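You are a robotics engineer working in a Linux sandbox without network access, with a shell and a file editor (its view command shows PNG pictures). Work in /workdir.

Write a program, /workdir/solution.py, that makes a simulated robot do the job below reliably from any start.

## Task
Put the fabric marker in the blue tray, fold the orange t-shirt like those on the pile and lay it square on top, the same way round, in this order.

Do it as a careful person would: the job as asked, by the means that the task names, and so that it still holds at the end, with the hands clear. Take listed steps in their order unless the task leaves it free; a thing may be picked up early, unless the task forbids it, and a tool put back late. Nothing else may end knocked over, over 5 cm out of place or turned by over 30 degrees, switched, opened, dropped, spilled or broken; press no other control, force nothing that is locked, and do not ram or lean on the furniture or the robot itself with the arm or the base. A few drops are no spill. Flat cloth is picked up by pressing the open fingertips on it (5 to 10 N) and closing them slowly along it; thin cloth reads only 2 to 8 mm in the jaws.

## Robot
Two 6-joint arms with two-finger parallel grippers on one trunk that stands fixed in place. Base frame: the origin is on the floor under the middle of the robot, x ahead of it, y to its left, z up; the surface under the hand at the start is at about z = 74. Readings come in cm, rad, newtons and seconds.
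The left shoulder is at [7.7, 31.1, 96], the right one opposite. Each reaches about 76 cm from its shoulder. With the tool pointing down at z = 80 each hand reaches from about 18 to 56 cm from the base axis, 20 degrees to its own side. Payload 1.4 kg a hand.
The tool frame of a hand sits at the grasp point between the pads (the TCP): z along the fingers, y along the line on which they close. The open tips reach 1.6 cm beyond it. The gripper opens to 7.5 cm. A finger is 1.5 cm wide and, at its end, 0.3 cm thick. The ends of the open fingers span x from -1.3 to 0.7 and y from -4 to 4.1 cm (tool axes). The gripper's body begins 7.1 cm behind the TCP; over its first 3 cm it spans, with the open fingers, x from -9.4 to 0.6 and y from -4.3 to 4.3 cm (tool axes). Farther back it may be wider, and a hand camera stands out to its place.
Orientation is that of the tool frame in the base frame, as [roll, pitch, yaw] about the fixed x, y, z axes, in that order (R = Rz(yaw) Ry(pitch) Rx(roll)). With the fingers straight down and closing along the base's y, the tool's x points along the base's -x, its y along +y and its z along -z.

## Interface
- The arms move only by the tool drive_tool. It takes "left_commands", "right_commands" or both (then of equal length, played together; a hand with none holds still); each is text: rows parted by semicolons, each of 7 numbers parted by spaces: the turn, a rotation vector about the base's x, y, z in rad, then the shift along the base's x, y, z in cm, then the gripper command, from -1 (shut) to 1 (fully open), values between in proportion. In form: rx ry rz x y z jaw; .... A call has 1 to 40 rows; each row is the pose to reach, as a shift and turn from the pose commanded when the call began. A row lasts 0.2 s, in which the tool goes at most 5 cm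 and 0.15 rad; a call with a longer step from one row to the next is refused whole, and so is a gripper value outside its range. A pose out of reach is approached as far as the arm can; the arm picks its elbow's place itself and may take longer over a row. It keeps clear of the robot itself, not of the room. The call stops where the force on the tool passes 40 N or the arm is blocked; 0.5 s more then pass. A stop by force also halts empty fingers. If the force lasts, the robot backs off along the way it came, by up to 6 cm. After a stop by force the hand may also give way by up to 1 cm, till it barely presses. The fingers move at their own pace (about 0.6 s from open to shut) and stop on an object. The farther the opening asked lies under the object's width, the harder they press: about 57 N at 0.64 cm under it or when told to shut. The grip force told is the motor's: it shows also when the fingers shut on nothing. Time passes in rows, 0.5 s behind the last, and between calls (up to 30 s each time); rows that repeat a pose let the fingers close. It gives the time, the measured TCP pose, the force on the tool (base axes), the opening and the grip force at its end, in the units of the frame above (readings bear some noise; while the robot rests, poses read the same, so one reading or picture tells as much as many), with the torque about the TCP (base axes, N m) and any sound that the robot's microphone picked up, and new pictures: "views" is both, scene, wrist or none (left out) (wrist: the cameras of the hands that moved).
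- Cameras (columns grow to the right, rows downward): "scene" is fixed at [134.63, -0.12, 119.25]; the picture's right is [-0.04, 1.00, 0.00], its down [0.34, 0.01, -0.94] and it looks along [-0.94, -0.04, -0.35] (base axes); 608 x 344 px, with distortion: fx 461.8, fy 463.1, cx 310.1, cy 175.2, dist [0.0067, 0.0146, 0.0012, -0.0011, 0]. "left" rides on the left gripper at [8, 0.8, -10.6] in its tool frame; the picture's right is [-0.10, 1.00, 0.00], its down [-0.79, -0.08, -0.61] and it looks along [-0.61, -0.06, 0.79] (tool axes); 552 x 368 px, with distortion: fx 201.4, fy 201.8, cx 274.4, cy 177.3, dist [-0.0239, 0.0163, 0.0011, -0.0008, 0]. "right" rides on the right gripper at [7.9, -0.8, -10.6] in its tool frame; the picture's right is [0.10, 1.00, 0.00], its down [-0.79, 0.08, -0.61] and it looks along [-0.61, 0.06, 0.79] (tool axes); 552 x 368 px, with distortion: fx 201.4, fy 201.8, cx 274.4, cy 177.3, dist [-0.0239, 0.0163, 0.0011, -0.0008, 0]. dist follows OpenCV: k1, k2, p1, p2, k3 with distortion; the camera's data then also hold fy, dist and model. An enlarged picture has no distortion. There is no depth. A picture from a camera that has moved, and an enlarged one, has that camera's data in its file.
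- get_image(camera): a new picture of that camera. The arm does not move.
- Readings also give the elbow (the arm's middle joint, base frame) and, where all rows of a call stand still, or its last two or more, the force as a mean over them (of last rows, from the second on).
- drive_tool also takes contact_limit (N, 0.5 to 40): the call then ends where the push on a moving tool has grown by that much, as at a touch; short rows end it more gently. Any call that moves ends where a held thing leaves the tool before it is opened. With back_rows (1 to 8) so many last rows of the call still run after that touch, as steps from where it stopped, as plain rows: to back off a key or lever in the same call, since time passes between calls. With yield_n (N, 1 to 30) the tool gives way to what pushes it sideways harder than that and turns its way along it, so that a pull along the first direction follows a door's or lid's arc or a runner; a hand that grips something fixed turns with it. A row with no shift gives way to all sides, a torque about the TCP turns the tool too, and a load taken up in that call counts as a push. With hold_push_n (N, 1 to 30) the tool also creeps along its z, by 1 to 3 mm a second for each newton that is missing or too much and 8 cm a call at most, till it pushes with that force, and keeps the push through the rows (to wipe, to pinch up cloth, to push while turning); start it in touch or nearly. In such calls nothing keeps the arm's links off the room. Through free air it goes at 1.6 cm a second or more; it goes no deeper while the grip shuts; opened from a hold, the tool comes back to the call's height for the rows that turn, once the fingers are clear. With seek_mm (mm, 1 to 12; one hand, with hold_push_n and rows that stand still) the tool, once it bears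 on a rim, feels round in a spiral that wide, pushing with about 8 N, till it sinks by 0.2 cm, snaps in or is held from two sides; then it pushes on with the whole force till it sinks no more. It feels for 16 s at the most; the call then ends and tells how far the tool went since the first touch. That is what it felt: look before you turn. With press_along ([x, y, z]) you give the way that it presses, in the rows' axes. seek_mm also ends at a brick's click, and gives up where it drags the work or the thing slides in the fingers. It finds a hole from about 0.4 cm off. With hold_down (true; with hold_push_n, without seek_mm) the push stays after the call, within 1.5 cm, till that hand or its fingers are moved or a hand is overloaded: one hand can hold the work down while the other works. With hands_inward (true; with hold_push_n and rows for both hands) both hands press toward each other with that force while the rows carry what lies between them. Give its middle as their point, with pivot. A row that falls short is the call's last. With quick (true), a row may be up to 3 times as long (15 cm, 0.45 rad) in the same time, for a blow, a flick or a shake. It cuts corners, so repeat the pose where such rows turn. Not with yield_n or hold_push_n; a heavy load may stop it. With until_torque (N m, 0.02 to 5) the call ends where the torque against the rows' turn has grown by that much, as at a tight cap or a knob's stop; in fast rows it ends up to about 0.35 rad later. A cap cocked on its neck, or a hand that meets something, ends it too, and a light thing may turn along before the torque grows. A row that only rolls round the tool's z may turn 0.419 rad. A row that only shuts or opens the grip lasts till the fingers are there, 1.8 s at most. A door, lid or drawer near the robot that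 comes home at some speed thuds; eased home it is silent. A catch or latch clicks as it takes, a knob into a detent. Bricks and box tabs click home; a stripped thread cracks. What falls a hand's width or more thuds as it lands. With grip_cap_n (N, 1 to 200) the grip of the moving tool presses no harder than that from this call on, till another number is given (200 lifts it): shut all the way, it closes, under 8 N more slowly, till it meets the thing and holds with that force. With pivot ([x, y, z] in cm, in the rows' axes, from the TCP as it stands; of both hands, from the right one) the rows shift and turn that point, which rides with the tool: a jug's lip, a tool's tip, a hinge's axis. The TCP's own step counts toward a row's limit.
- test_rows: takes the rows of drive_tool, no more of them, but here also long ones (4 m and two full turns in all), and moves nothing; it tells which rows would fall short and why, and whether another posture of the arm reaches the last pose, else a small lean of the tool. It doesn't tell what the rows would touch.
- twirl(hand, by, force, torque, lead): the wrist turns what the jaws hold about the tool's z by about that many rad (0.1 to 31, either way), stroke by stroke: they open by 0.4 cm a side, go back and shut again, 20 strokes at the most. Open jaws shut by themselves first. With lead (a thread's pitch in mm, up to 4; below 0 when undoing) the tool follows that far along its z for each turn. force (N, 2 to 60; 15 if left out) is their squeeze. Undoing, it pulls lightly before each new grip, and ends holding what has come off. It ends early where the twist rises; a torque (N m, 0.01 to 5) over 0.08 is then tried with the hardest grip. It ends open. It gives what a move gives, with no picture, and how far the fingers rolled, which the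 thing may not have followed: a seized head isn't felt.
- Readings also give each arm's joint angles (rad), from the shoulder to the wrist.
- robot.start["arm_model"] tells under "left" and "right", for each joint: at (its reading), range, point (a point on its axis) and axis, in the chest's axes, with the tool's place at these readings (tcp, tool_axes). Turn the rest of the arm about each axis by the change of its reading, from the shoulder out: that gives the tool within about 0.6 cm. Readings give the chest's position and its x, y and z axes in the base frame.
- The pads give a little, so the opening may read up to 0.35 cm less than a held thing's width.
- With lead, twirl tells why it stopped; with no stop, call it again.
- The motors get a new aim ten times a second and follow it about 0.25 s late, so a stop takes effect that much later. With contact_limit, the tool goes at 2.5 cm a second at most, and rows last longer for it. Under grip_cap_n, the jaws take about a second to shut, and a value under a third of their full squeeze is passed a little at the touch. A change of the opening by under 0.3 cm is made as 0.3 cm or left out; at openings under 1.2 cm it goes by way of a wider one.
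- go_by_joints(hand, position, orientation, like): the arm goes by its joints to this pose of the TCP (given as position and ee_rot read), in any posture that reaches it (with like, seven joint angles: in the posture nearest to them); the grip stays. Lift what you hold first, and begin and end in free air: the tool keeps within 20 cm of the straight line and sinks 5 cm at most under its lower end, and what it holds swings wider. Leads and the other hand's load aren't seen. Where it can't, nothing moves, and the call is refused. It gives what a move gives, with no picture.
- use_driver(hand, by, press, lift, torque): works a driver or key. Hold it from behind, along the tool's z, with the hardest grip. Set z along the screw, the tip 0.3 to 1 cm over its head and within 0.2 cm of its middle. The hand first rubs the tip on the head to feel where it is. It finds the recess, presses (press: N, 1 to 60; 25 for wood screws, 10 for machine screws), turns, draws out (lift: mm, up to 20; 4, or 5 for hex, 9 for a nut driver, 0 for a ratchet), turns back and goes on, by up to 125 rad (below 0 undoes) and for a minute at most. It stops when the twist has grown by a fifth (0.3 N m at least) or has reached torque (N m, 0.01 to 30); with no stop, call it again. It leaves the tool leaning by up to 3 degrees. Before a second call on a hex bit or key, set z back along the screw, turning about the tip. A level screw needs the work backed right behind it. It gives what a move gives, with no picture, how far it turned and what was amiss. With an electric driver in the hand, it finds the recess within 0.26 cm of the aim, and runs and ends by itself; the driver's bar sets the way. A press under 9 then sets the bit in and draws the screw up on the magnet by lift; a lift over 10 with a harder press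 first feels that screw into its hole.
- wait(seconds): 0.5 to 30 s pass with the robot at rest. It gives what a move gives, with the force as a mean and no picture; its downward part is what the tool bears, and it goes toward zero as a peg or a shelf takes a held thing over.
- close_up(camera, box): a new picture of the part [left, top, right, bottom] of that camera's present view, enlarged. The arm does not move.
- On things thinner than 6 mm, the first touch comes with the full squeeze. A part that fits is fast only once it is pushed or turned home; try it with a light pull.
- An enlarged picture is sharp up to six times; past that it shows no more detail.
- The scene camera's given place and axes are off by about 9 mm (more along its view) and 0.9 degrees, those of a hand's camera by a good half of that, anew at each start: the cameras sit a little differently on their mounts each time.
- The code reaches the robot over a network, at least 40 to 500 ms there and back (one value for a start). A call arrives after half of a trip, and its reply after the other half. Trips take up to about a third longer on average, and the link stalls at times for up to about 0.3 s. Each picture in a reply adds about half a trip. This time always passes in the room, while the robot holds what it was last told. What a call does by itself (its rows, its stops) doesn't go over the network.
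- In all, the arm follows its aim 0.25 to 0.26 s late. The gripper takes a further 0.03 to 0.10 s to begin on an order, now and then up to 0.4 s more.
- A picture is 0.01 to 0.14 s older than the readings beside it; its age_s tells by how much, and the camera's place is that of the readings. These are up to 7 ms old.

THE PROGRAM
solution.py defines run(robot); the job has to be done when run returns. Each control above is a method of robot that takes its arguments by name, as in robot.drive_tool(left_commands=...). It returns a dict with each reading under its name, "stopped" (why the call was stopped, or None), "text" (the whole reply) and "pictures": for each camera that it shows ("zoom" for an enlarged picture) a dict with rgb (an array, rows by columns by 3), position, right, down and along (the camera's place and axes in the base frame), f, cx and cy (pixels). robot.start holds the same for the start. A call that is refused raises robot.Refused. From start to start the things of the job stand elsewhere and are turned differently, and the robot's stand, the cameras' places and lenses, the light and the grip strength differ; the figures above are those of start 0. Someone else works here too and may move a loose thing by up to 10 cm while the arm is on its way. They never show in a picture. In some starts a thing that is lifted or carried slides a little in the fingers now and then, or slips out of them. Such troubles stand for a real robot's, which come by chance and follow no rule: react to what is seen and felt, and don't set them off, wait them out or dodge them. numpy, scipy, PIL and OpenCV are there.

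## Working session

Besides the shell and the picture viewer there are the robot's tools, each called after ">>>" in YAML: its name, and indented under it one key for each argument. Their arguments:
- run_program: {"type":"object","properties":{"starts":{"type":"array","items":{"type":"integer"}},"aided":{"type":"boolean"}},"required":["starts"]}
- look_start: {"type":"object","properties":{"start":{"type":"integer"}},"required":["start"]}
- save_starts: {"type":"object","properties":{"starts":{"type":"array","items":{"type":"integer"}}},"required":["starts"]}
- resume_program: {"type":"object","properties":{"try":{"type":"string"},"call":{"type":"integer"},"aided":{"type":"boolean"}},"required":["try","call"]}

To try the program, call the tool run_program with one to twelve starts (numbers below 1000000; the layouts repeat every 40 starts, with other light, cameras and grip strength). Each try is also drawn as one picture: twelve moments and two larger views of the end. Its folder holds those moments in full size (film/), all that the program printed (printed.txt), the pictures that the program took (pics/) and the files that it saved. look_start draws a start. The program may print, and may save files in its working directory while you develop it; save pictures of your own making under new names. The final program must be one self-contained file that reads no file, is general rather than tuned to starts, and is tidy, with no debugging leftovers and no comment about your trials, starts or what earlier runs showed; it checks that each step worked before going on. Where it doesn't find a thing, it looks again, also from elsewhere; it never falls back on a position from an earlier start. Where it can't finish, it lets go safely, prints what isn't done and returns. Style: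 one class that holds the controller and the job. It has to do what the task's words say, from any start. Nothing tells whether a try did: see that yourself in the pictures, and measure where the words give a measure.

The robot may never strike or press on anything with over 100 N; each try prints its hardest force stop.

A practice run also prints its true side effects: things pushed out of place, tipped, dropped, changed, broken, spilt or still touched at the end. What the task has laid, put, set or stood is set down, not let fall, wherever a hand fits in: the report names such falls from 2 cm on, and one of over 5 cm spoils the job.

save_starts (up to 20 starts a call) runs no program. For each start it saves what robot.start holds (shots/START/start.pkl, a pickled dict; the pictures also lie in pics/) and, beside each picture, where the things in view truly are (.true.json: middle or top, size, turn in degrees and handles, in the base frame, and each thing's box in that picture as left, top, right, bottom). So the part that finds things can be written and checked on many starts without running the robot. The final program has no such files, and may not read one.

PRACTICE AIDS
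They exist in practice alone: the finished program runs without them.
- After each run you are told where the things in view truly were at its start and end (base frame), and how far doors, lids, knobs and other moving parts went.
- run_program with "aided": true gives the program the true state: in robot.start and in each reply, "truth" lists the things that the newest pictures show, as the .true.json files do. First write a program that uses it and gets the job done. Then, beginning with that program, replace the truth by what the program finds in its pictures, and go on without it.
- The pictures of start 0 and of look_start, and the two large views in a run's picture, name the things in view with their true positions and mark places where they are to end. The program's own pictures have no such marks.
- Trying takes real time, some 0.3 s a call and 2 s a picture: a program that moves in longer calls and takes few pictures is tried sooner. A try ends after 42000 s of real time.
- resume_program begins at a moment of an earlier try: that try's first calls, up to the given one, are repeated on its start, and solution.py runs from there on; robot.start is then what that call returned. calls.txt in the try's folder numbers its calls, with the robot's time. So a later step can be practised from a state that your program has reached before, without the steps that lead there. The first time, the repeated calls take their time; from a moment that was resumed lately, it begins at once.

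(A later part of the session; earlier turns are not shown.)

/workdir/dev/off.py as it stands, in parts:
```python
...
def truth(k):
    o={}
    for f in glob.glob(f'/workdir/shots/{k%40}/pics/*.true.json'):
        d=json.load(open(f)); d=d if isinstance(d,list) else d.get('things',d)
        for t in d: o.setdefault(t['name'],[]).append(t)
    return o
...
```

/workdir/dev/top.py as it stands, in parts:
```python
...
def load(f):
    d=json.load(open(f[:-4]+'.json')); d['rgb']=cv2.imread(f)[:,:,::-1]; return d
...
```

>>> run_program:
  starts: [212,213,214,215,216,217,218,219,220,221,222,243]
  aided: true

```text
start 212: the program ran to its end; ended at 212 s after 86 calls; force stops 0; side effects: none; picture: runs/046_start212/film.png
truly, at the start (base frame, cm): fabric marker middle [46.7, 37.9, 74.8], turned -47.0 degrees; blue tray top [57.6, -35.8, 74.4], turned -73.0 degrees; orange t-shirt middle [42.8, 1.0, 74.2], its own corners (two of the hem, then the upper outer ends) [[18.5, 16.0, 74.2], [20.9, -17.2, 74.2], [56.0, -23.3, 74.3], [52.5, 27.0, 74.3]], the middle of its top edge [63.1, 2.5, 74.2], 100% lying open; folded orange t-shirt middle [30.1, -30.0, 79.2], turned -90.0 degrees; folded orange t-shirt middle [30.2, -29.9, 77.1], turned -89.0 degrees; folded orange t-shirt middle [30.5, -30.6, 75.0], turned -91.0 degrees; blue tray middle [57.6, -35.8, 75.5], turned -73.0 degrees
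truly, at the end (base frame, cm): fabric marker middle [57.0, -35.4, 75.2], turned -73.0 degrees; blue tray top [57.6, -35.8, 74.4], turned -73.0 degrees; orange t-shirt middle [29.7, -30.4, 81.7], its own corners (two of the hem, then the upper outer ends) [[39.5, -23.8, 80.7], [39.1, -33.3, 80.9], [35.3, -29.0, 81.1], [34.4, -35.7, 82.3]], the middle of its top edge [40.8, -30.8, 80.4], 27% lying open; folded orange t-shirt middle [30.0, -30.0, 79.2], turned -90.0 degrees; folded orange t-shirt middle [30.2, -29.9, 77.1], turned -89.0 degrees; folded orange t-shirt middle [30.5, -30.6, 75.0], turned -91.0 degrees; blue tray middle [57.6, -35.8, 75.5], turned -73.0 degrees
Done: the marker is in the tray and the t-shirt lies folded on the pile.

start 213: the program ran to its end; ended at 209 s after 86 calls; force stops 0; side effects: none; picture: runs/046_start213/film.png
truly, at the start (base frame, cm): fabric marker middle [50.3, 35.1, 74.8], turned -2.0 degrees; blue tray top [66.0, -30.6, 74.4], turned -95.0 degrees; orange t-shirt middle [42.8, 1.0, 74.2], its own corners (two of the hem, then the upper outer ends) [[18.5, 16.0, 74.2], [20.9, -17.2, 74.2], [56.0, -23.3, 74.3], [52.5, 27.0, 74.3]], the middle of its top edge [63.1, 2.5, 74.2], 100% lying open; folded orange t-shirt middle [29.9, -31.5, 79.2], turned -89.0 degrees; folded orange t-shirt middle [30.0, -31.4, 77.1], turned -88.0 degrees; folded orange t-shirt middle [30.4, -32.1, 75.0], turned -91.0 degrees; blue tray middle [66.0, -30.6, 75.5], turned -95.0 degrees
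truly, at the end (base frame, cm): fabric marker middle [65.3, -30.8, 75.2], turned 85.0 degrees; blue tray top [65.9, -30.5, 74.4], turned -95.0 degrees; orange t-shirt middle [29.7, -31.8, 81.8], its own corners (two of the hem, then the upper outer ends) [[37.2, -28.8, 80.4], [40.0, -36.4, 81.0], [34.6, -29.6, 81.8], [33.3, -37.0, 81.8]], the middle of its top edge [40.6, -32.2, 80.5], 25% lying open; folded orange t-shirt middle [29.8, -31.5, 79.2], turned -89.0 degrees; folded orange t-shirt middle [30.0, -31.4, 77.1], turned -88.0 degrees; folded orange t-shirt middle [30.4, -32.1, 75.0], turned -91.0 degrees
Done: the marker is in the tray and the t-shirt lies folded on the pile.

start 214: the program ran to its end; ended at 223 s after 86 calls; force stops 0; side effects: none; picture: runs/046_start214/film.png
truly, at the start (base frame, cm): fabric marker middle [44.3, 34.3, 74.8], turned -45.0 degrees; blue tray top [58.8, -36.7, 74.4], turned -67.0 degrees; orange t-shirt middle [42.8, 1.0, 74.2], its own corners (two of the hem, then the upper outer ends) [[18.5, 16.0, 74.2], [20.9, -17.2, 74.2], [56.0, -23.3, 74.3], [52.5, 27.0, 74.3]], the middle of its top edge [63.1, 2.5, 74.2], 100% lying open; folded orange t-shirt middle [31.6, -37.1, 79.2], turned -87.0 degrees; folded orange t-shirt middle [31.7, -36.8, 77.1], turned -86.0 degrees; folded orange t-shirt middle [32.3, -37.5, 75.0], turned -88.0 degrees; blue tray middle [58.8, -36.7, 75.5], turned -67.0 degrees
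truly, at the end (base frame, cm): fabric marker middle [58.3, -36.9, 75.2], turned -67.0 degrees; blue tray top [58.7, -36.7, 74.4], turned -67.0 degrees; orange t-shirt middle [30.8, -37.6, 81.8], its own corners (two of the hem, then the upper outer ends) [[38.2, -33.5, 80.4], [40.3, -38.6, 81.3], [35.2, -35.5, 81.4], [35.4, -41.1, 82.6]], the middle of its top edge [42.6, -37.5, 80.4], 26% lying open; folded orange t-shirt middle [31.5, -37.1, 79.2], turned -87.0 degrees; folded orange t-shirt middle [31.6, -36.8, 77.1], turned -86.0 degrees; folded orange t-shirt middle [32.3, -37.5, 75.0], turned -88.0 degrees; blue tray middle [58.7, -36.7, 75.5], turned -67.0 degrees
Done: the marker is in the tray and the t-shirt lies folded on the pile.

start 215: the program ran to its end; ended at 204 s after 88 calls; force stops 0; side effects: none; picture: runs/046_start215/film.png
truly, at the start (base frame, cm): fabric marker middle [40.8, 28.8, 74.8], turned 2.0 degrees; blue tray top [59.4, -40.0, 74.4], turned -115.0 degrees; orange t-shirt middle [42.8, 1.0, 74.2], its own corners (two of the hem, then the upper outer ends) [[18.5, 16.0, 74.2], [20.9, -17.2, 74.2], [56.0, -23.3, 74.3], [52.5, 27.0, 74.3]], the middle of its top edge [63.1, 2.5, 74.2], 100% lying open; folded orange t-shirt middle [31.3, -31.3, 79.2], turned -85.0 degrees; folded orange t-shirt middle [31.4, -30.9, 77.1], turned -84.0 degrees; folded orange t-shirt middle [32.1, -31.6, 75.0], turned -86.0 degrees; blue tray middle [59.4, -40.0, 75.5], turned -115.0 degrees
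truly, at the end (base frame, cm): fabric marker middle [58.8, -39.8, 75.2], turned 65.0 degrees; blue tray top [59.3, -40.0, 74.4], turned -115.0 degrees; orange t-shirt middle [30.8, -32.2, 81.6], its own corners (two of the hem, then the upper outer ends) [[40.1, -26.3, 80.9], [39.8, -36.0, 80.7], [36.1, -30.7, 81.7], [36.3, -38.2, 83.2]], the middle of its top edge [42.1, -30.7, 80.4], 28% lying open; folded orange t-shirt middle [31.3, -31.3, 79.2], turned -85.0 degrees; folded orange t-shirt middle [31.4, -30.9, 77.1], turned -84.0 degrees; folded orange t-shirt middle [32.1, -31.6, 75.0], turned -86.0 degrees; blue tray middle [59.3, -40.0, 75.5], turned -115.0 degrees
Done: the marker is in the tray and the t-shirt lies folded on the pile.

start 216: the program ran to its end; ended at 220 s after 86 calls; force stops 0; side effects: none; picture: runs/046_start216/film.png
truly, at the start (base frame, cm): fabric marker middle [47.2, 36.9, 74.8], turned -24.0 degrees; blue tray top [58.4, -38.3, 74.4], turned -88.0 degrees; orange t-shirt middle [42.8, 1.0, 74.2], its own corners (two of the hem, then the upper outer ends) [[18.5, 16.0, 74.2], [20.9, -17.2, 74.2], [56.0, -23.3, 74.3], [52.5, 27.0, 74.3]], the middle of its top edge [63.1, 2.5, 74.2], 100% lying open; folded orange t-shirt middle [31.0, -35.1, 79.2], turned -84.0 degrees; folded orange t-shirt middle [31.1, -34.6, 77.1], turned -83.0 degrees; folded orange t-shirt middle [31.8, -35.3, 75.0], turned -86.0 degrees; blue tray middle [58.4, -38.3, 75.5], turned -88.0 degrees
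truly, at the end (base frame, cm): fabric marker middle [57.3, -38.4, 75.2], turned -87.0 degrees; blue tray top [58.2, -38.3, 74.4], turned -88.0 degrees; orange t-shirt middle [30.1, -36.1, 81.7], its own corners (two of the hem, then the upper outer ends) [[35.7, -32.8, 82.2], [38.9, -37.6, 81.7], [35.8, -36.4, 81.0], [34.4, -43.0, 81.9]], the middle of its top edge [41.7, -35.6, 80.4], 27% lying open; folded orange t-shirt middle [31.0, -35.1, 79.2], turned -84.0 degrees; folded orange t-shirt middle [31.1, -34.6, 77.1], turned -83.0 degrees; folded orange t-shirt middle [31.8, -35.3, 75.0], turned -86.0 degrees; blue tray middle [58.2, -38.3, 75.5], turned -88.0 degrees
Done: the marker is in the tray and the t-shirt lies folded on the pile.

start 217: the program ran to its end; ended at 220 s after 87 calls; force stops 0; side effects: none; picture: runs/046_start217/film.png
truly, at the start (base frame, cm): fabric marker middle [61.7, 32.9, 74.8], turned -3.0 degrees; blue tray top [52.6, -41.4, 74.4], turned -87.0 degrees; orange t-shirt middle [42.8, 1.0, 74.2], its own corners (two of the hem, then the upper outer ends) [[18.5, 16.0, 74.2], [20.9, -17.2, 74.2], [56.0, -23.3, 74.3], [52.5, 27.0, 74.3]], the middle of its top edge [63.1, 2.5, 74.2], 100% lying open; folded orange t-shirt middle [31.1, -37.2, 79.2], turned -88.0 degrees; folded orange t-shirt middle [31.2, -37.0, 77.1], turned -87.0 degrees; folded orange t-shirt middle [31.7, -37.8, 75.0], turned -89.0 degrees; blue tray middle [52.6, -41.4, 75.5], turned -87.0 degrees
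truly, at the end (base frame, cm): fabric marker middle [52.1, -41.2, 75.2], turned -87.0 degrees; blue tray top [52.9, -41.4, 74.4], turned -87.0 degrees; orange t-shirt middle [30.4, -37.2, 81.7], its own corners (two of the hem, then the upper outer ends) [[40.1, -31.8, 81.2], [40.2, -39.4, 81.1], [35.2, -38.4, 81.6], [35.0, -40.4, 82.3]], the middle of its top edge [41.1, -36.9, 80.7], 26% lying open; folded orange t-shirt middle [31.1, -37.2, 79.2], turned -88.0 degrees; folded orange t-shirt middle [31.2, -37.0, 77.1], turned -87.0 degrees; folded orange t-shirt middle [31.7, -37.8, 75.0], turned -89.0 degrees; blue tray middle [52.9, -41.4, 75.5], turned -87.0 degrees
Done: the marker is in the tray and the t-shirt lies folded on the pile.

start 218: the program ran to its end; ended at 213 s after 87 calls; force stops 0; side effects: none; picture: runs/046_start218/film.png
truly, at the start (base frame, cm): fabric marker middle [39.5, 29.2, 74.8], turned -51.0 degrees; blue tray top [56.6, -39.5, 74.4], turned -100.0 degrees; orange t-shirt middle [42.8, 1.0, 74.2], its own corners (two of the hem, then the upper outer ends) [[18.5, 16.0, 74.2], [20.9, -17.2, 74.2], [56.0, -23.3, 74.3], [52.5, 27.0, 74.3]], the middle of its top edge [63.1, 2.5, 74.2], 100% lying open; folded orange t-shirt middle [31.7, -35.9, 79.2], turned -85.0 degrees; folded orange t-shirt middle [31.7, -35.4, 77.1], turned -83.0 degrees; folded orange t-shirt middle [32.4, -36.1, 75.0], turned -86.0 degrees; blue tray middle [56.6, -39.5, 75.5], turned -100.0 degrees
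truly, at the end (base frame, cm): fabric marker middle [55.5, -39.6, 75.2], turned -99.0 degrees; blue tray top [56.6, -39.5, 74.4], turned -100.0 degrees; orange t-shirt middle [31.5, -36.6, 81.8], its own corners (two of the hem, then the upper outer ends) [[39.4, -34.1, 80.4], [40.9, -37.5, 81.4], [37.0, -33.9, 82.0], [35.7, -42.9, 81.6]], the middle of its top edge [42.9, -35.3, 80.3], 25% lying open; folded orange t-shirt middle [31.7, -35.9, 79.2], turned -85.0 degrees; folded orange t-shirt middle [31.7, -35.4, 77.1], turned -83.0 degrees; folded orange t-shirt middle [32.4, -36.1, 75.0], turned -86.0 degrees; blue tray middle [56.6, -39.5, 75.5], turned -100.0 degrees
Done: the marker is in the tray and the t-shirt lies folded on the pile.

start 219: the program ran to its end; ended at 212 s after 87 calls; force stops 0; side effects: none; picture: runs/046_start219/film.png
truly, at the start (base frame, cm): fabric marker middle [50.3, 37.1, 74.8], turned -15.0 degrees; blue tray top [56.4, -36.2, 74.4], turned -93.0 degrees; orange t-shirt middle [42.8, 1.0, 74.2], its own corners (two of the hem, then the upper outer ends) [[18.5, 16.0, 74.2], [20.9, -17.2, 74.2], [56.0, -23.3, 74.3], [52.5, 27.0, 74.3]], the middle of its top edge [63.1, 2.5, 74.2], 100% lying open; folded orange t-shirt middle [31.1, -32.8, 79.2], turned -97.0 degrees; folded orange t-shirt middle [30.9, -33.3, 77.1], turned -96.0 degrees; folded orange t-shirt middle [31.4, -34.1, 75.0], turned -99.0 degrees; blue tray middle [56.4, -36.2, 75.5], turned -93.0 degrees
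truly, at the end (base frame, cm): fabric marker middle [55.9, -36.8, 75.2], turned -92.0 degrees; blue tray top [56.4, -36.2, 74.4], turned -93.0 degrees; orange t-shirt middle [30.9, -33.3, 81.8], its own corners (two of the hem, then the upper outer ends) [[40.4, -30.7, 80.9], [38.8, -40.4, 80.9], [37.5, -35.7, 81.2], [34.1, -39.3, 82.8]], the middle of its top edge [41.9, -33.3, 80.4], 27% lying open; folded orange t-shirt middle [31.1, -32.8, 79.2], turned -97.0 degrees; folded orange t-shirt middle [30.9, -33.3, 77.1], turned -96.0 degrees; folded orange t-shirt middle [31.4, -34.1, 75.0], turned -99.0 degrees; blue tray middle [56.4, -36.2, 75.5], turned -93.0 degrees
Done: the marker is in the tray and the t-shirt lies folded on the pile.

start 220: the program ran to its end; ended at 223 s after 87 calls; force stops 0; side effects: none; picture: runs/046_start220/film.png
truly, at the start (base frame, cm): fabric marker middle [50.1, 33.1, 74.8], turned -30.0 degrees; blue tray top [56.2, -38.3, 74.4], turned -68.0 degrees; orange t-shirt middle [42.8, 1.0, 74.2], its own corners (two of the hem, then the upper outer ends) [[18.5, 16.0, 74.2], [20.9, -17.2, 74.2], [56.0, -23.3, 74.3], [52.5, 27.0, 74.3]], the middle of its top edge [63.1, 2.5, 74.2], 100% lying open; folded orange t-shirt middle [31.2, -33.3, 79.2], turned -95.0 degrees; folded orange t-shirt middle [31.1, -33.6, 77.1], turned -94.0 degrees; folded orange t-shirt middle [31.6, -34.4, 75.0], turned -96.0 degrees; blue tray middle [56.2, -38.3, 75.5], turned -68.0 degrees
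truly, at the end (base frame, cm): fabric marker middle [55.9, -38.8, 75.2], turned -66.0 degrees; blue tray top [56.2, -38.3, 74.4], turned -68.0 degrees; orange t-shirt middle [31.4, -33.4, 81.7], its own corners (two of the hem, then the upper outer ends) [[36.6, -31.8, 81.6], [40.7, -37.5, 81.3], [37.1, -33.1, 81.6], [34.8, -41.1, 82.6]], the middle of its top edge [42.7, -33.9, 80.2], 27% lying open; folded orange t-shirt middle [31.2, -33.3, 79.2], turned -95.0 degrees; folded orange t-shirt middle [31.1, -33.6, 77.1], turned -94.0 degrees; folded orange t-shirt middle [31.6, -34.4, 75.0], turned -96.0 degrees; blue tray middle [56.2, -38.3, 75.5], turned -68.0 degrees
Done: the marker is in the tray and the t-shirt lies folded on the pile.

start 221: the program ran to its end; ended at 242 s after 86 calls; force stops 0; side effects: none; picture: runs/046_start221/film.png
truly, at the start (base frame, cm): fabric marker middle [37.6, 26.2, 74.8], turned 4.0 degrees; blue tray top [55.3, -41.2, 74.4], turned -105.0 degrees; orange t-shirt middle [42.8, 1.0, 74.2], its own corners (two of the hem, then the upper outer ends) [[18.5, 16.0, 74.2], [20.9, -17.2, 74.2], [56.0, -23.3, 74.3], [52.5, 27.0, 74.3]], the middle of its top edge [63.1, 2.5, 74.2], 100% lying open; folded orange t-shirt middle [30.5, -34.2, 79.2], turned -92.0 degrees; folded orange t-shirt middle [30.3, -34.3, 77.1], turned -91.0 degrees; folded orange t-shirt middle [30.9, -35.1, 75.0], turned -94.0 degrees; blue tray middle [55.3, -41.2, 75.5], turned -105.0 degrees
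truly, at the end (base frame, cm): fabric marker middle [54.4, -41.0, 75.2], turned 75.0 degrees; blue tray top [55.3, -41.2, 74.4], turned -105.0 degrees; orange t-shirt middle [30.0, -34.2, 82.0], its own corners (two of the hem, then the upper outer ends) [[39.6, -29.8, 80.4], [34.9, -35.9, 81.5], [36.2, -32.4, 80.6], [34.3, -40.4, 83.3]], the middle of its top edge [41.4, -33.1, 80.4], 27% lying open; folded orange t-shirt middle [30.4, -34.2, 79.2], turned -92.0 degrees; folded orange t-shirt middle [30.3, -34.3, 77.1], turned -91.0 degrees; folded orange t-shirt middle [30.9, -35.1, 75.0], turned -94.0 degrees; blue tray middle [55.3, -41.2, 75.5], turned -105.0 degrees
Done: the marker is in the tray and the t-shirt lies folded on the pile.

start 222: the program ran to its end; ended at 211 s after 86 calls; force stops 0; side effects: none; picture: runs/046_start222/film.png
truly, at the start (base frame, cm): fabric marker middle [55.3, 36.5, 74.8], turned 2.0 degrees; blue tray top [53.8, -39.1, 74.4], turned -84.0 degrees; orange t-shirt middle [42.8, 1.0, 74.2], its own corners (two of the hem, then the upper outer ends) [[18.5, 16.0, 74.2], [20.9, -17.2, 74.2], [56.0, -23.3, 74.3], [52.5, 27.0, 74.3]], the middle of its top edge [63.1, 2.5, 74.2], 100% lying open; folded orange t-shirt middle [30.8, -30.4, 79.2], turned -87.0 degrees; folded orange t-shirt middle [30.9, -30.2, 77.1], turned -86.0 degrees; folded orange t-shirt middle [31.5, -30.9, 75.0], turned -89.0 degrees; blue tray middle [53.8, -39.1, 75.5], turned -84.0 degrees
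truly, at the end (base frame, cm): fabric marker middle [52.8, -39.5, 75.2], turned -83.0 degrees; blue tray top [53.8, -39.1, 74.4], turned -84.0 degrees; orange t-shirt middle [30.1, -30.6, 81.7], its own corners (two of the hem, then the upper outer ends) [[40.5, -24.4, 81.3], [38.5, -32.0, 81.6], [35.2, -31.7, 81.8], [36.2, -36.1, 82.1]], the middle of its top edge [41.2, -29.7, 80.4], 27% lying open; folded orange t-shirt middle [30.8, -30.4, 79.2], turned -87.0 degrees; folded orange t-shirt middle [30.9, -30.2, 77.1], turned -86.0 degrees; folded orange t-shirt middle [31.5, -30.9, 75.0], turned -89.0 degrees; blue tray middle [53.8, -39.1, 75.5], turned -84.0 degrees
Done: the marker is in the tray and the t-shirt lies folded on the pile.

start 243: the program ran to its end; ended at 245 s after 92 calls; force stops 0; side effects: none; picture: runs/046_start243/film.png
truly, at the start (base frame, cm): fabric marker middle [37.6, 32.4, 74.8], turned 11.0 degrees; blue tray top [60.4, -40.7, 74.4], turned -66.0 degrees; orange t-shirt middle [42.8, 1.0, 74.2], its own corners (two of the hem, then the upper outer ends) [[18.5, 16.0, 74.2], [20.9, -17.2, 74.2], [56.0, -23.3, 74.3], [52.5, 27.0, 74.3]], the middle of its top edge [63.1, 2.5, 74.2], 100% lying open; folded orange t-shirt middle [30.8, -32.2, 79.2], turned -92.0 degrees; folded orange t-shirt middle [30.7, -32.3, 77.1], turned -91.0 degrees; folded orange t-shirt middle [31.2, -33.1, 75.0], turned -93.0 degrees
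truly, at the end (base frame, cm): fabric marker middle [59.8, -41.2, 75.2], turned -66.0 degrees; blue tray top [60.4, -40.7, 74.4], turned -66.0 degrees; orange t-shirt middle [30.6, -32.6, 81.8], its own corners (two of the hem, then the upper outer ends) [[38.0, -29.0, 81.2], [37.6, -37.9, 80.9], [37.3, -32.2, 81.5], [35.6, -36.9, 83.5]], the middle of its top edge [41.8, -33.2, 80.4], 29% lying open; folded orange t-shirt middle [30.8, -32.2, 79.2], turned -92.0 degrees; folded orange t-shirt middle [30.6, -32.3, 77.1], turned -91.0 degrees; folded orange t-shirt middle [31.2, -33.1, 75.0], turned -93.0 degrees
Done: the marker is in the tray and the t-shirt lies folded on the pile.
```

```bash
cd /workdir; cat src/*.py > solution.py; cd dev; export OMP_NUM_THREADS=1 OPENBLAS_NUM_THREADS=1; python3 pbtab.py 045; grep -c STOP ../runs/045*/out.txt | grep -v ":0"; cat ../runs/045*/printed.txt | sort | uniq -c
```

```text
Traceback (most recent call last):
  File "/workdir/dev/pbtab.py", line 22, in <module>
    print(' '*9,' '.join(a.rjust(5) for a in R[0][2]),'|',' '.join(a[:5].rjust(5) for a in R[-1][1]))
                                             ~^^^
IndexError: list index out of range
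grep: ../runs/045*/out.txt: No such file or directory
cat: '../runs/045*/printed.txt': No such file or directory
```

View /workdir/pics/a.png

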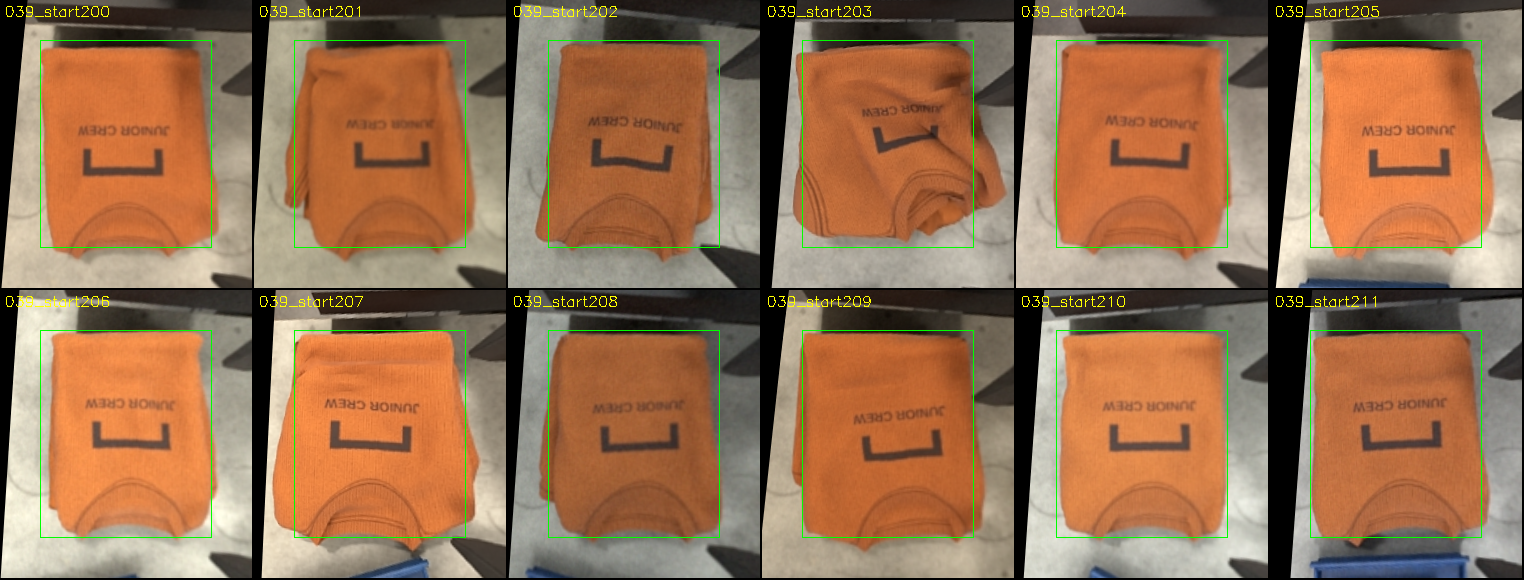

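```bash
cd /workdir/dev; export OMP_NUM_THREADS=1 OPENBLAS_NUM_THREADS=1; python3 pbtab.py 046; grep -c STOP ../runs/046*/out.txt | grep -v ":0"
```

```text
             wh    wm    wc    sL    sR    u0    u1  farR  farL  farW  hemL  hemR   top |  LIFT   LAY  DROP TOE_I STRIP SMOOT START SLOW1  BEND CROSS
046 212    17.7  17.4  16.7   1.5   1.9 -10.8  12.1  10.0   9.6  19.5   6.2   3.3   4.1 |     7     8     3  0.15   1.1   5.0   3.2   1.4  1.35   0.3
046 213    16.8  17.2  16.1   2.2   1.4 -10.8  12.1   9.7   8.8  18.5   2.6   5.1   4.0 |    11     8     3  0.35   0.3   5.0   3.2   1.4   1.6   0.3
046 214    17.3  16.8  15.9   1.0   1.8 -11.2  12.6   9.5  10.5  19.9   3.2   2.0   4.2 |     7    11     4  0.35   1.1   4.0   2.9   1.4   1.6   0.7
046 215    17.7  17.7  17.4   2.3   1.4 -10.9  12.3  10.2   9.0  19.2   4.2   5.4   3.8 |    11     8     3  0.15   1.1   5.0   3.2   1.0   1.6   0.7
046 216    18.0  17.5  16.8   2.3   2.5 -11.1  12.2  10.1   9.5  19.5   1.8   3.3   3.8 |    11    11     4  0.35   0.3   5.0   3.2   1.4  1.35   0.7
046 217    17.7  17.2  16.3   1.2   2.1 -11.0  11.3   9.1  10.8  19.9   5.1   2.5   4.2 |    11    11     4  0.15   1.1   4.0   2.9   1.4   1.6   0.3
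046 218    17.0  16.6  15.7   0.8   1.8 -10.9  12.3   9.3   8.7  18.0   1.1   2.4   3.9 |     7    11     4  0.15   0.3   5.0   3.2   1.0   1.6   0.7
046 219    19.1  17.5  17.3   2.8   5.1 -10.9  12.0   9.5   9.3  18.8   3.2   6.6   4.2 |     7     8     3  0.15   0.3   4.0   2.9   1.4  1.35   0.7
046 220    17.5  17.2  16.1   1.3   3.2 -11.1  12.2   8.9   9.7  18.6   2.0   3.4   3.7 |     7     8     3  0.35   0.3   4.0   2.9   1.0   1.6   0.3
046 221    17.0  17.7  16.7   2.4   2.1 -10.6  12.6   9.3   9.8  19.1   4.7   1.5   4.7 |    11     8     3  0.35   1.1   4.0   2.9   1.0  1.35   0.7
046 222    18.0  18.0  16.4   0.5   3.3 -11.0  12.1   9.4   9.5  18.9   5.5   2.0   3.8 |     7    11     4  0.35   1.1   5.0   3.2   1.0  1.35   0.3
046 243    17.7  18.9  18.6   3.1   1.6 -10.8  11.9  10.6   9.7  20.3   3.4   5.5   4.2 |    11    11     4  0.15   0.3   4.0   2.9   1.0  1.35   0.3
mean       17.6  17.5  16.7   1.8   2.4 -10.9  12.2   9.6   9.6  19.2   3.6   3.6   4.1
sd          0.6   0.6   0.8   0.8   1.0   0.2   0.3   0.5   0.6   0.7   1.5   1.6   0.3
LIFT       -0.3  +0.4  +0.6  +0.9  -1.0  +0.1  -0.2  +0.4  +0.1  +0.5  +0.1  +0.6  +0.1
LAY        -0.0  +0.1  -0.1  -0.6  -0.3  -0.1  -0.1  +0.1  +0.4  +0.5  -0.5  -1.3  -0.1
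DROP       -0.0  +0.1  -0.1  -0.6  -0.3  -0.1  -0.1  +0.1  +0.4  +0.5  -0.5  -1.3  -0.1
TOE_IN     -0.4  -0.2  -0.7  -0.3  +0.1  -0.1  +0.3  -0.3  +0.1  -0.2  -0.6  -1.4  -0.0
STRIP_STR  -0.1  -0.0  -0.2  -0.6  -0.5  +0.0  +0.0  -0.1  +0.6  +0.5  +2.5  -1.6  +0.2
SMOOTHING  -0.2  -0.1  -0.3  -0.4  -0.6  +0.0  +0.1  +0.3  -0.8  -0.5  -0.0  +0.0  -0.3
SLOW1      +0.3  -0.4  -0.3  +0.1  +0.2  -0.0  -0.2  +0.0  +0.3  +0.4  +0.2  +0.4  +0.1
BEND       -0.6  -0.7  -0.8  -0.6  -0.8  -0.1  -0.0  -0.3  +0.0  -0.3  -1.1  -0.2  -0.2
CROSS      +0.1  -0.3  -0.1  +0.3  +0.2  -0.0  +0.4  +0.0  -0.2  -0.2  -1.1  -0.1  +0.1
../runs/046_start220/out.txt:1
../runs/046_start243/out.txt:3
```

View /workdir/pics/a.png

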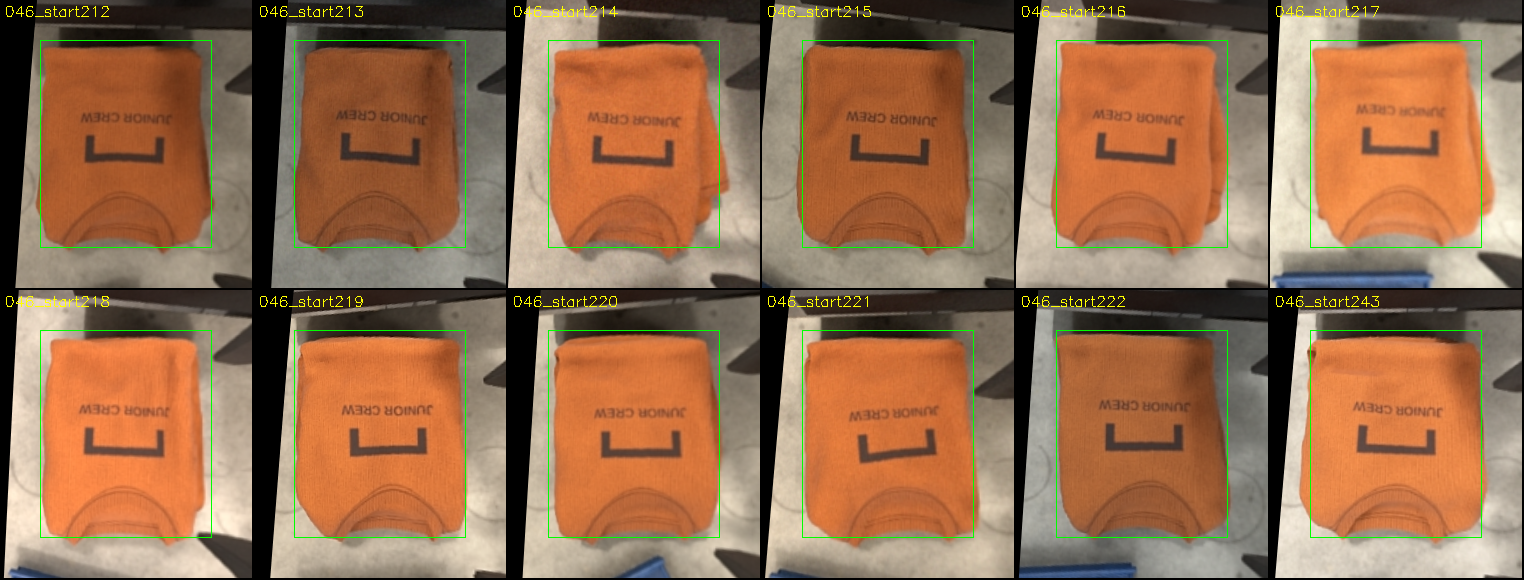

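```bash
cd /workdir/dev; export OMP_NUM_THREADS=1 OPENBLAS_NUM_THREADS=1; grep -h STOP ../runs/046*/out.txt | cut -c1-260; python3 - <<'EOF'
from off import *
import numpy as np
P={}
for k in range(40):
    t=truth(k); p=max(t['folded orange t-shirt'],key=lambda x:x['centre'][2]); P[k]=(round(p['centre'][0],1),round(p['centre'][1],1),round(p['yaw']))
print(sorted(P.items(),key=lambda x:x[1][1]))
import pickle; pickle.dump(P,open('piles.pkl','wb'))
EOF
python3 pbtab.py 029 039 037 | head -1 >/dev/null; python3 - <<'EOF'
import pickle,glob
P=pickle.load(open('/workdir/dev/piles.pkl','rb'))
R=[pickle.load(open(f,'rb')) for f in glob.glob('/tmp/p_0*.pkl')]
for r,var,m,b in sorted(R,key=lambda x:P[int(x[0][9:])%40][1]):
    print(r,P[int(r[9:])%40],'farL %.1f farR %.1f hemL %.1f hemR %.1f'%(m['farL'],m['farR'],m['hemL'],m['hemR']))
EOF
```

```text
press:1159 t=179.5 real=1826 | l [40.2 6.6 74.7] d[0. 0. 0.] a0 w1.91 Fz1 | r [47.1 -0.6 74.7] d[0. 0. 0.] a0 w1.91 Fz1 STOP stopped in row 14 (left hand): the held ..stopped in row 14 (left hand): the held thing left the tool; the commanded pose is now the me
grip_fold_line:1205 t=119.4 real=356 | l [59.8 10.3 80.4] d[0. 0. 0.] a0 w3.20 Fz0 | r [26.2 -3.6 83.1] d[0. 0. 0.] a0 w3.80 Fz0 STOP stopped in row 23 (left hand): the arm w..stopped in row 23 (left hand): the arm was blocked; the commanded pose is now the me
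fold_sides:1255 t=163.8 real=1652 | l [54.3 20.3 78.8] d[0. 0. 0.] a0 w0.33 Fz-1 | r [25.2 -6.8 78.1] d[0. 0. 0.] a0 w0.36 Fz0 STOP stopped in row 23 (left hand): the arm w..stopped in row 23 (left hand): the arm was blocked; the commanded pose is now the meas
press:1159 t=198.2 real=1976 | l [40. 8.2 74.6] d[0. 0. 0.] a0 w1.85 Fz0 | r [47.4 0.1 74.7] d[0. 0. 0.] a0 w1.78 Fz1 STOP stopped in row 14 (right hand): the held..stopped in row 14 (right hand): the held thing left the tool; the commanded pose is now the mea
[(25, (31.3, -37.8, -91)), (26, (30.5, -37.5, -90)), (31, (31.6, -37.3, -90)), (2, (31.5, -37.2, -84)), (17, (31.1, -37.2, -88)), (14, (31.6, -37.1, -87)), (7, (30.1, -36.8, -92)), (4, (29.1, -36.6, -90)), (35, (31.5, -36.0, -90)), (37, (30.9, -36.0, -80)), (18, (31.7, -35.9, -85)), (1, (31.1, -35.8, -91)), (30, (31.7, -35.7, -86)), (38, (32.3, -35.6, -89)), (23, (31.6, -35.3, -97)), (6, (31.5, -35.1, -85)), (16, (31.0, -35.1, -84)), (34, (29.3, -34.7, -89)), (39, (31.5, -34.6, -94)), (10, (30.6, -34.4, -95)), (21, (30.5, -34.2, -92)), (29, (32.3, -34.1, -88)), (27, (31.0, -34.0, -99)), (8, (30.1, -33.3, -87)), (20, (31.2, -33.3, -95)), (19, (31.1, -32.8, -97)), (9, (31.0, -32.7, -87)), (11, (31.5, -32.6, -95)), (0, (30.0, -32.4, -89)), (3, (30.8, -32.2, -92)), (5, (31.1, -32.0, -95)), (13, (29.9, -31.5, -89)), (15, (31.3, -31.3, -85)), (24, (31.1, -30.5, -97)), (22, (30.8, -30.4, -87)), (33, (30.3, -30.2, -86)), (36, (31.5, -30.2, -90)), (12, (30.1, -30.0, -90)), (28, (31.4, -28.8, -94)), (32, (31.7, -28.6, -91))]
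037_start106 (30.5, -37.5, -90) farL 8.7 farR 9.1 hemL 3.9 hemR 4.0
037_start111 (31.6, -37.3, -90) farL 10.4 farR 9.2 hemL 4.4 hemR 6.1
046_start217 (31.1, -37.2, -88) farL 10.8 farR 9.1 hemL 5.1 hemR 2.5
029_start97 (31.1, -37.2, -88) farL 10.6 farR 10.1 hemL 6.3 hemR 9.5
039_start202 (31.5, -37.2, -84) farL 8.6 farR 11.0 hemL 0.9 hemR 5.2
029_start94 (31.6, -37.1, -87) farL 9.1 farR 9.7 hemL 1.1 hemR 3.7
046_start214 (31.6, -37.1, -87) farL 10.5 farR 9.5 hemL 3.2 hemR 2.0
039_start207 (30.1, -36.8, -92) farL 10.6 farR 11.9 hemL 8.6 hemR 5.8
039_start204 (29.1, -36.6, -90) farL 9.7 farR 9.8 hemL 4.6 hemR 6.2
037_start98 (31.7, -35.9, -85) farL 10.7 farR 10.7 hemL 7.7 hemR 3.8
046_start218 (31.7, -35.9, -85) farL 8.7 farR 9.3 hemL 1.1 hemR 2.4
029_start98 (31.7, -35.9, -85) farL 8.9 farR 11.3 hemL 1.3 hemR 11.2
039_start201 (31.1, -35.8, -91) farL 10.2 farR 10.5 hemL 5.5 hemR 10.0
029_start103 (31.6, -35.3, -97) farL 10.6 farR 9.2 hemL 6.1 hemR 4.7
039_start206 (31.5, -35.1, -85) farL 9.9 farR 8.6 hemL 4.8 hemR 3.6
029_start96 (31.0, -35.1, -84) farL 9.0 farR 10.3 hemL 2.8 hemR 6.8
046_start216 (31.0, -35.1, -84) farL 9.5 farR 10.1 hemL 1.8 hemR 3.3
039_start210 (30.6, -34.4, -95) farL 9.2 farR 9.2 hemL 3.5 hemR 3.3
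046_start221 (30.5, -34.2, -92) farL 9.8 farR 9.3 hemL 4.7 hemR 1.5
029_start100 (31.2, -33.3, -95) farL 9.9 farR 10.9 hemL 3.6 hemR 5.0
046_start220 (31.2, -33.3, -95) farL 9.7 farR 8.9 hemL 2.0 hemR 3.4
039_start208 (30.1, -33.3, -87) farL 9.5 farR 10.5 hemL 5.2 hemR 8.0
046_start219 (31.1, -32.8, -97) farL 9.3 farR 9.5 hemL 3.2 hemR 6.6
029_start99 (31.1, -32.8, -97) farL 9.4 farR 10.4 hemL 2.7 hemR 9.6
037_start89 (31.0, -32.7, -87) farL 9.7 farR 9.1 hemL 6.5 hemR 4.6
039_start209 (31.0, -32.7, -87) farL 10.5 farR 10.6 hemL 8.0 hemR 6.5
039_start211 (31.5, -32.6, -95) farL 9.9 farR 9.4 hemL 5.6 hemR 4.2
039_start200 (30.0, -32.4, -89) farL 10.1 farR 9.1 hemL 5.8 hemR 2.5
039_start203 (30.8, -32.2, -92) farL 12.5 farR 10.3 hemL 7.4 hemR 6.9
046_start243 (30.8, -32.2, -92) farL 9.7 farR 10.6 hemL 3.4 hemR 5.5
039_start205 (31.1, -32.0, -95) farL 10.5 farR 8.4 hemL 3.9 hemR 2.0
029_start93 (29.9, -31.5, -89) farL 11.0 farR 10.1 hemL 9.9 hemR 6.4
037_start93 (29.9, -31.5, -89) farL 10.9 farR 8.6 hemL 5.0 hemR 3.4
046_start213 (29.9, -31.5, -89) farL 8.8 farR 9.7 hemL 2.6 hemR 5.1
037_start95 (31.3, -31.3, -85) farL 10.7 farR 11.6 hemL 6.4 hemR 5.3
046_start215 (31.3, -31.3, -85) farL 9.0 farR 10.2 hemL 4.2 hemR 5.4
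029_start95 (31.3, -31.3, -85) farL 10.2 farR 11.3 hemL 3.2 hemR 7.4
046_start222 (30.8, -30.4, -87) farL 9.5 farR 9.4 hemL 5.5 hemR 2.0
029_start102 (30.8, -30.4, -87) farL 10.5 farR 9.0 hemL 5.1 hemR 2.8
037_start113 (30.3, -30.2, -86) farL 10.7 farR 9.6 hemL 7.1 hemR 4.0
046_start212 (30.1, -30.0, -90) farL 9.6 farR 10.0 hemL 6.2 hemR 3.3
029_start92 (30.1, -30.0, -90) farL 9.9 farR 8.9 hemL 5.1 hemR 4.0
037_start108 (31.4, -28.8, -94) farL 10.6 farR 9.1 hemL 5.8 hemR 5.4
```

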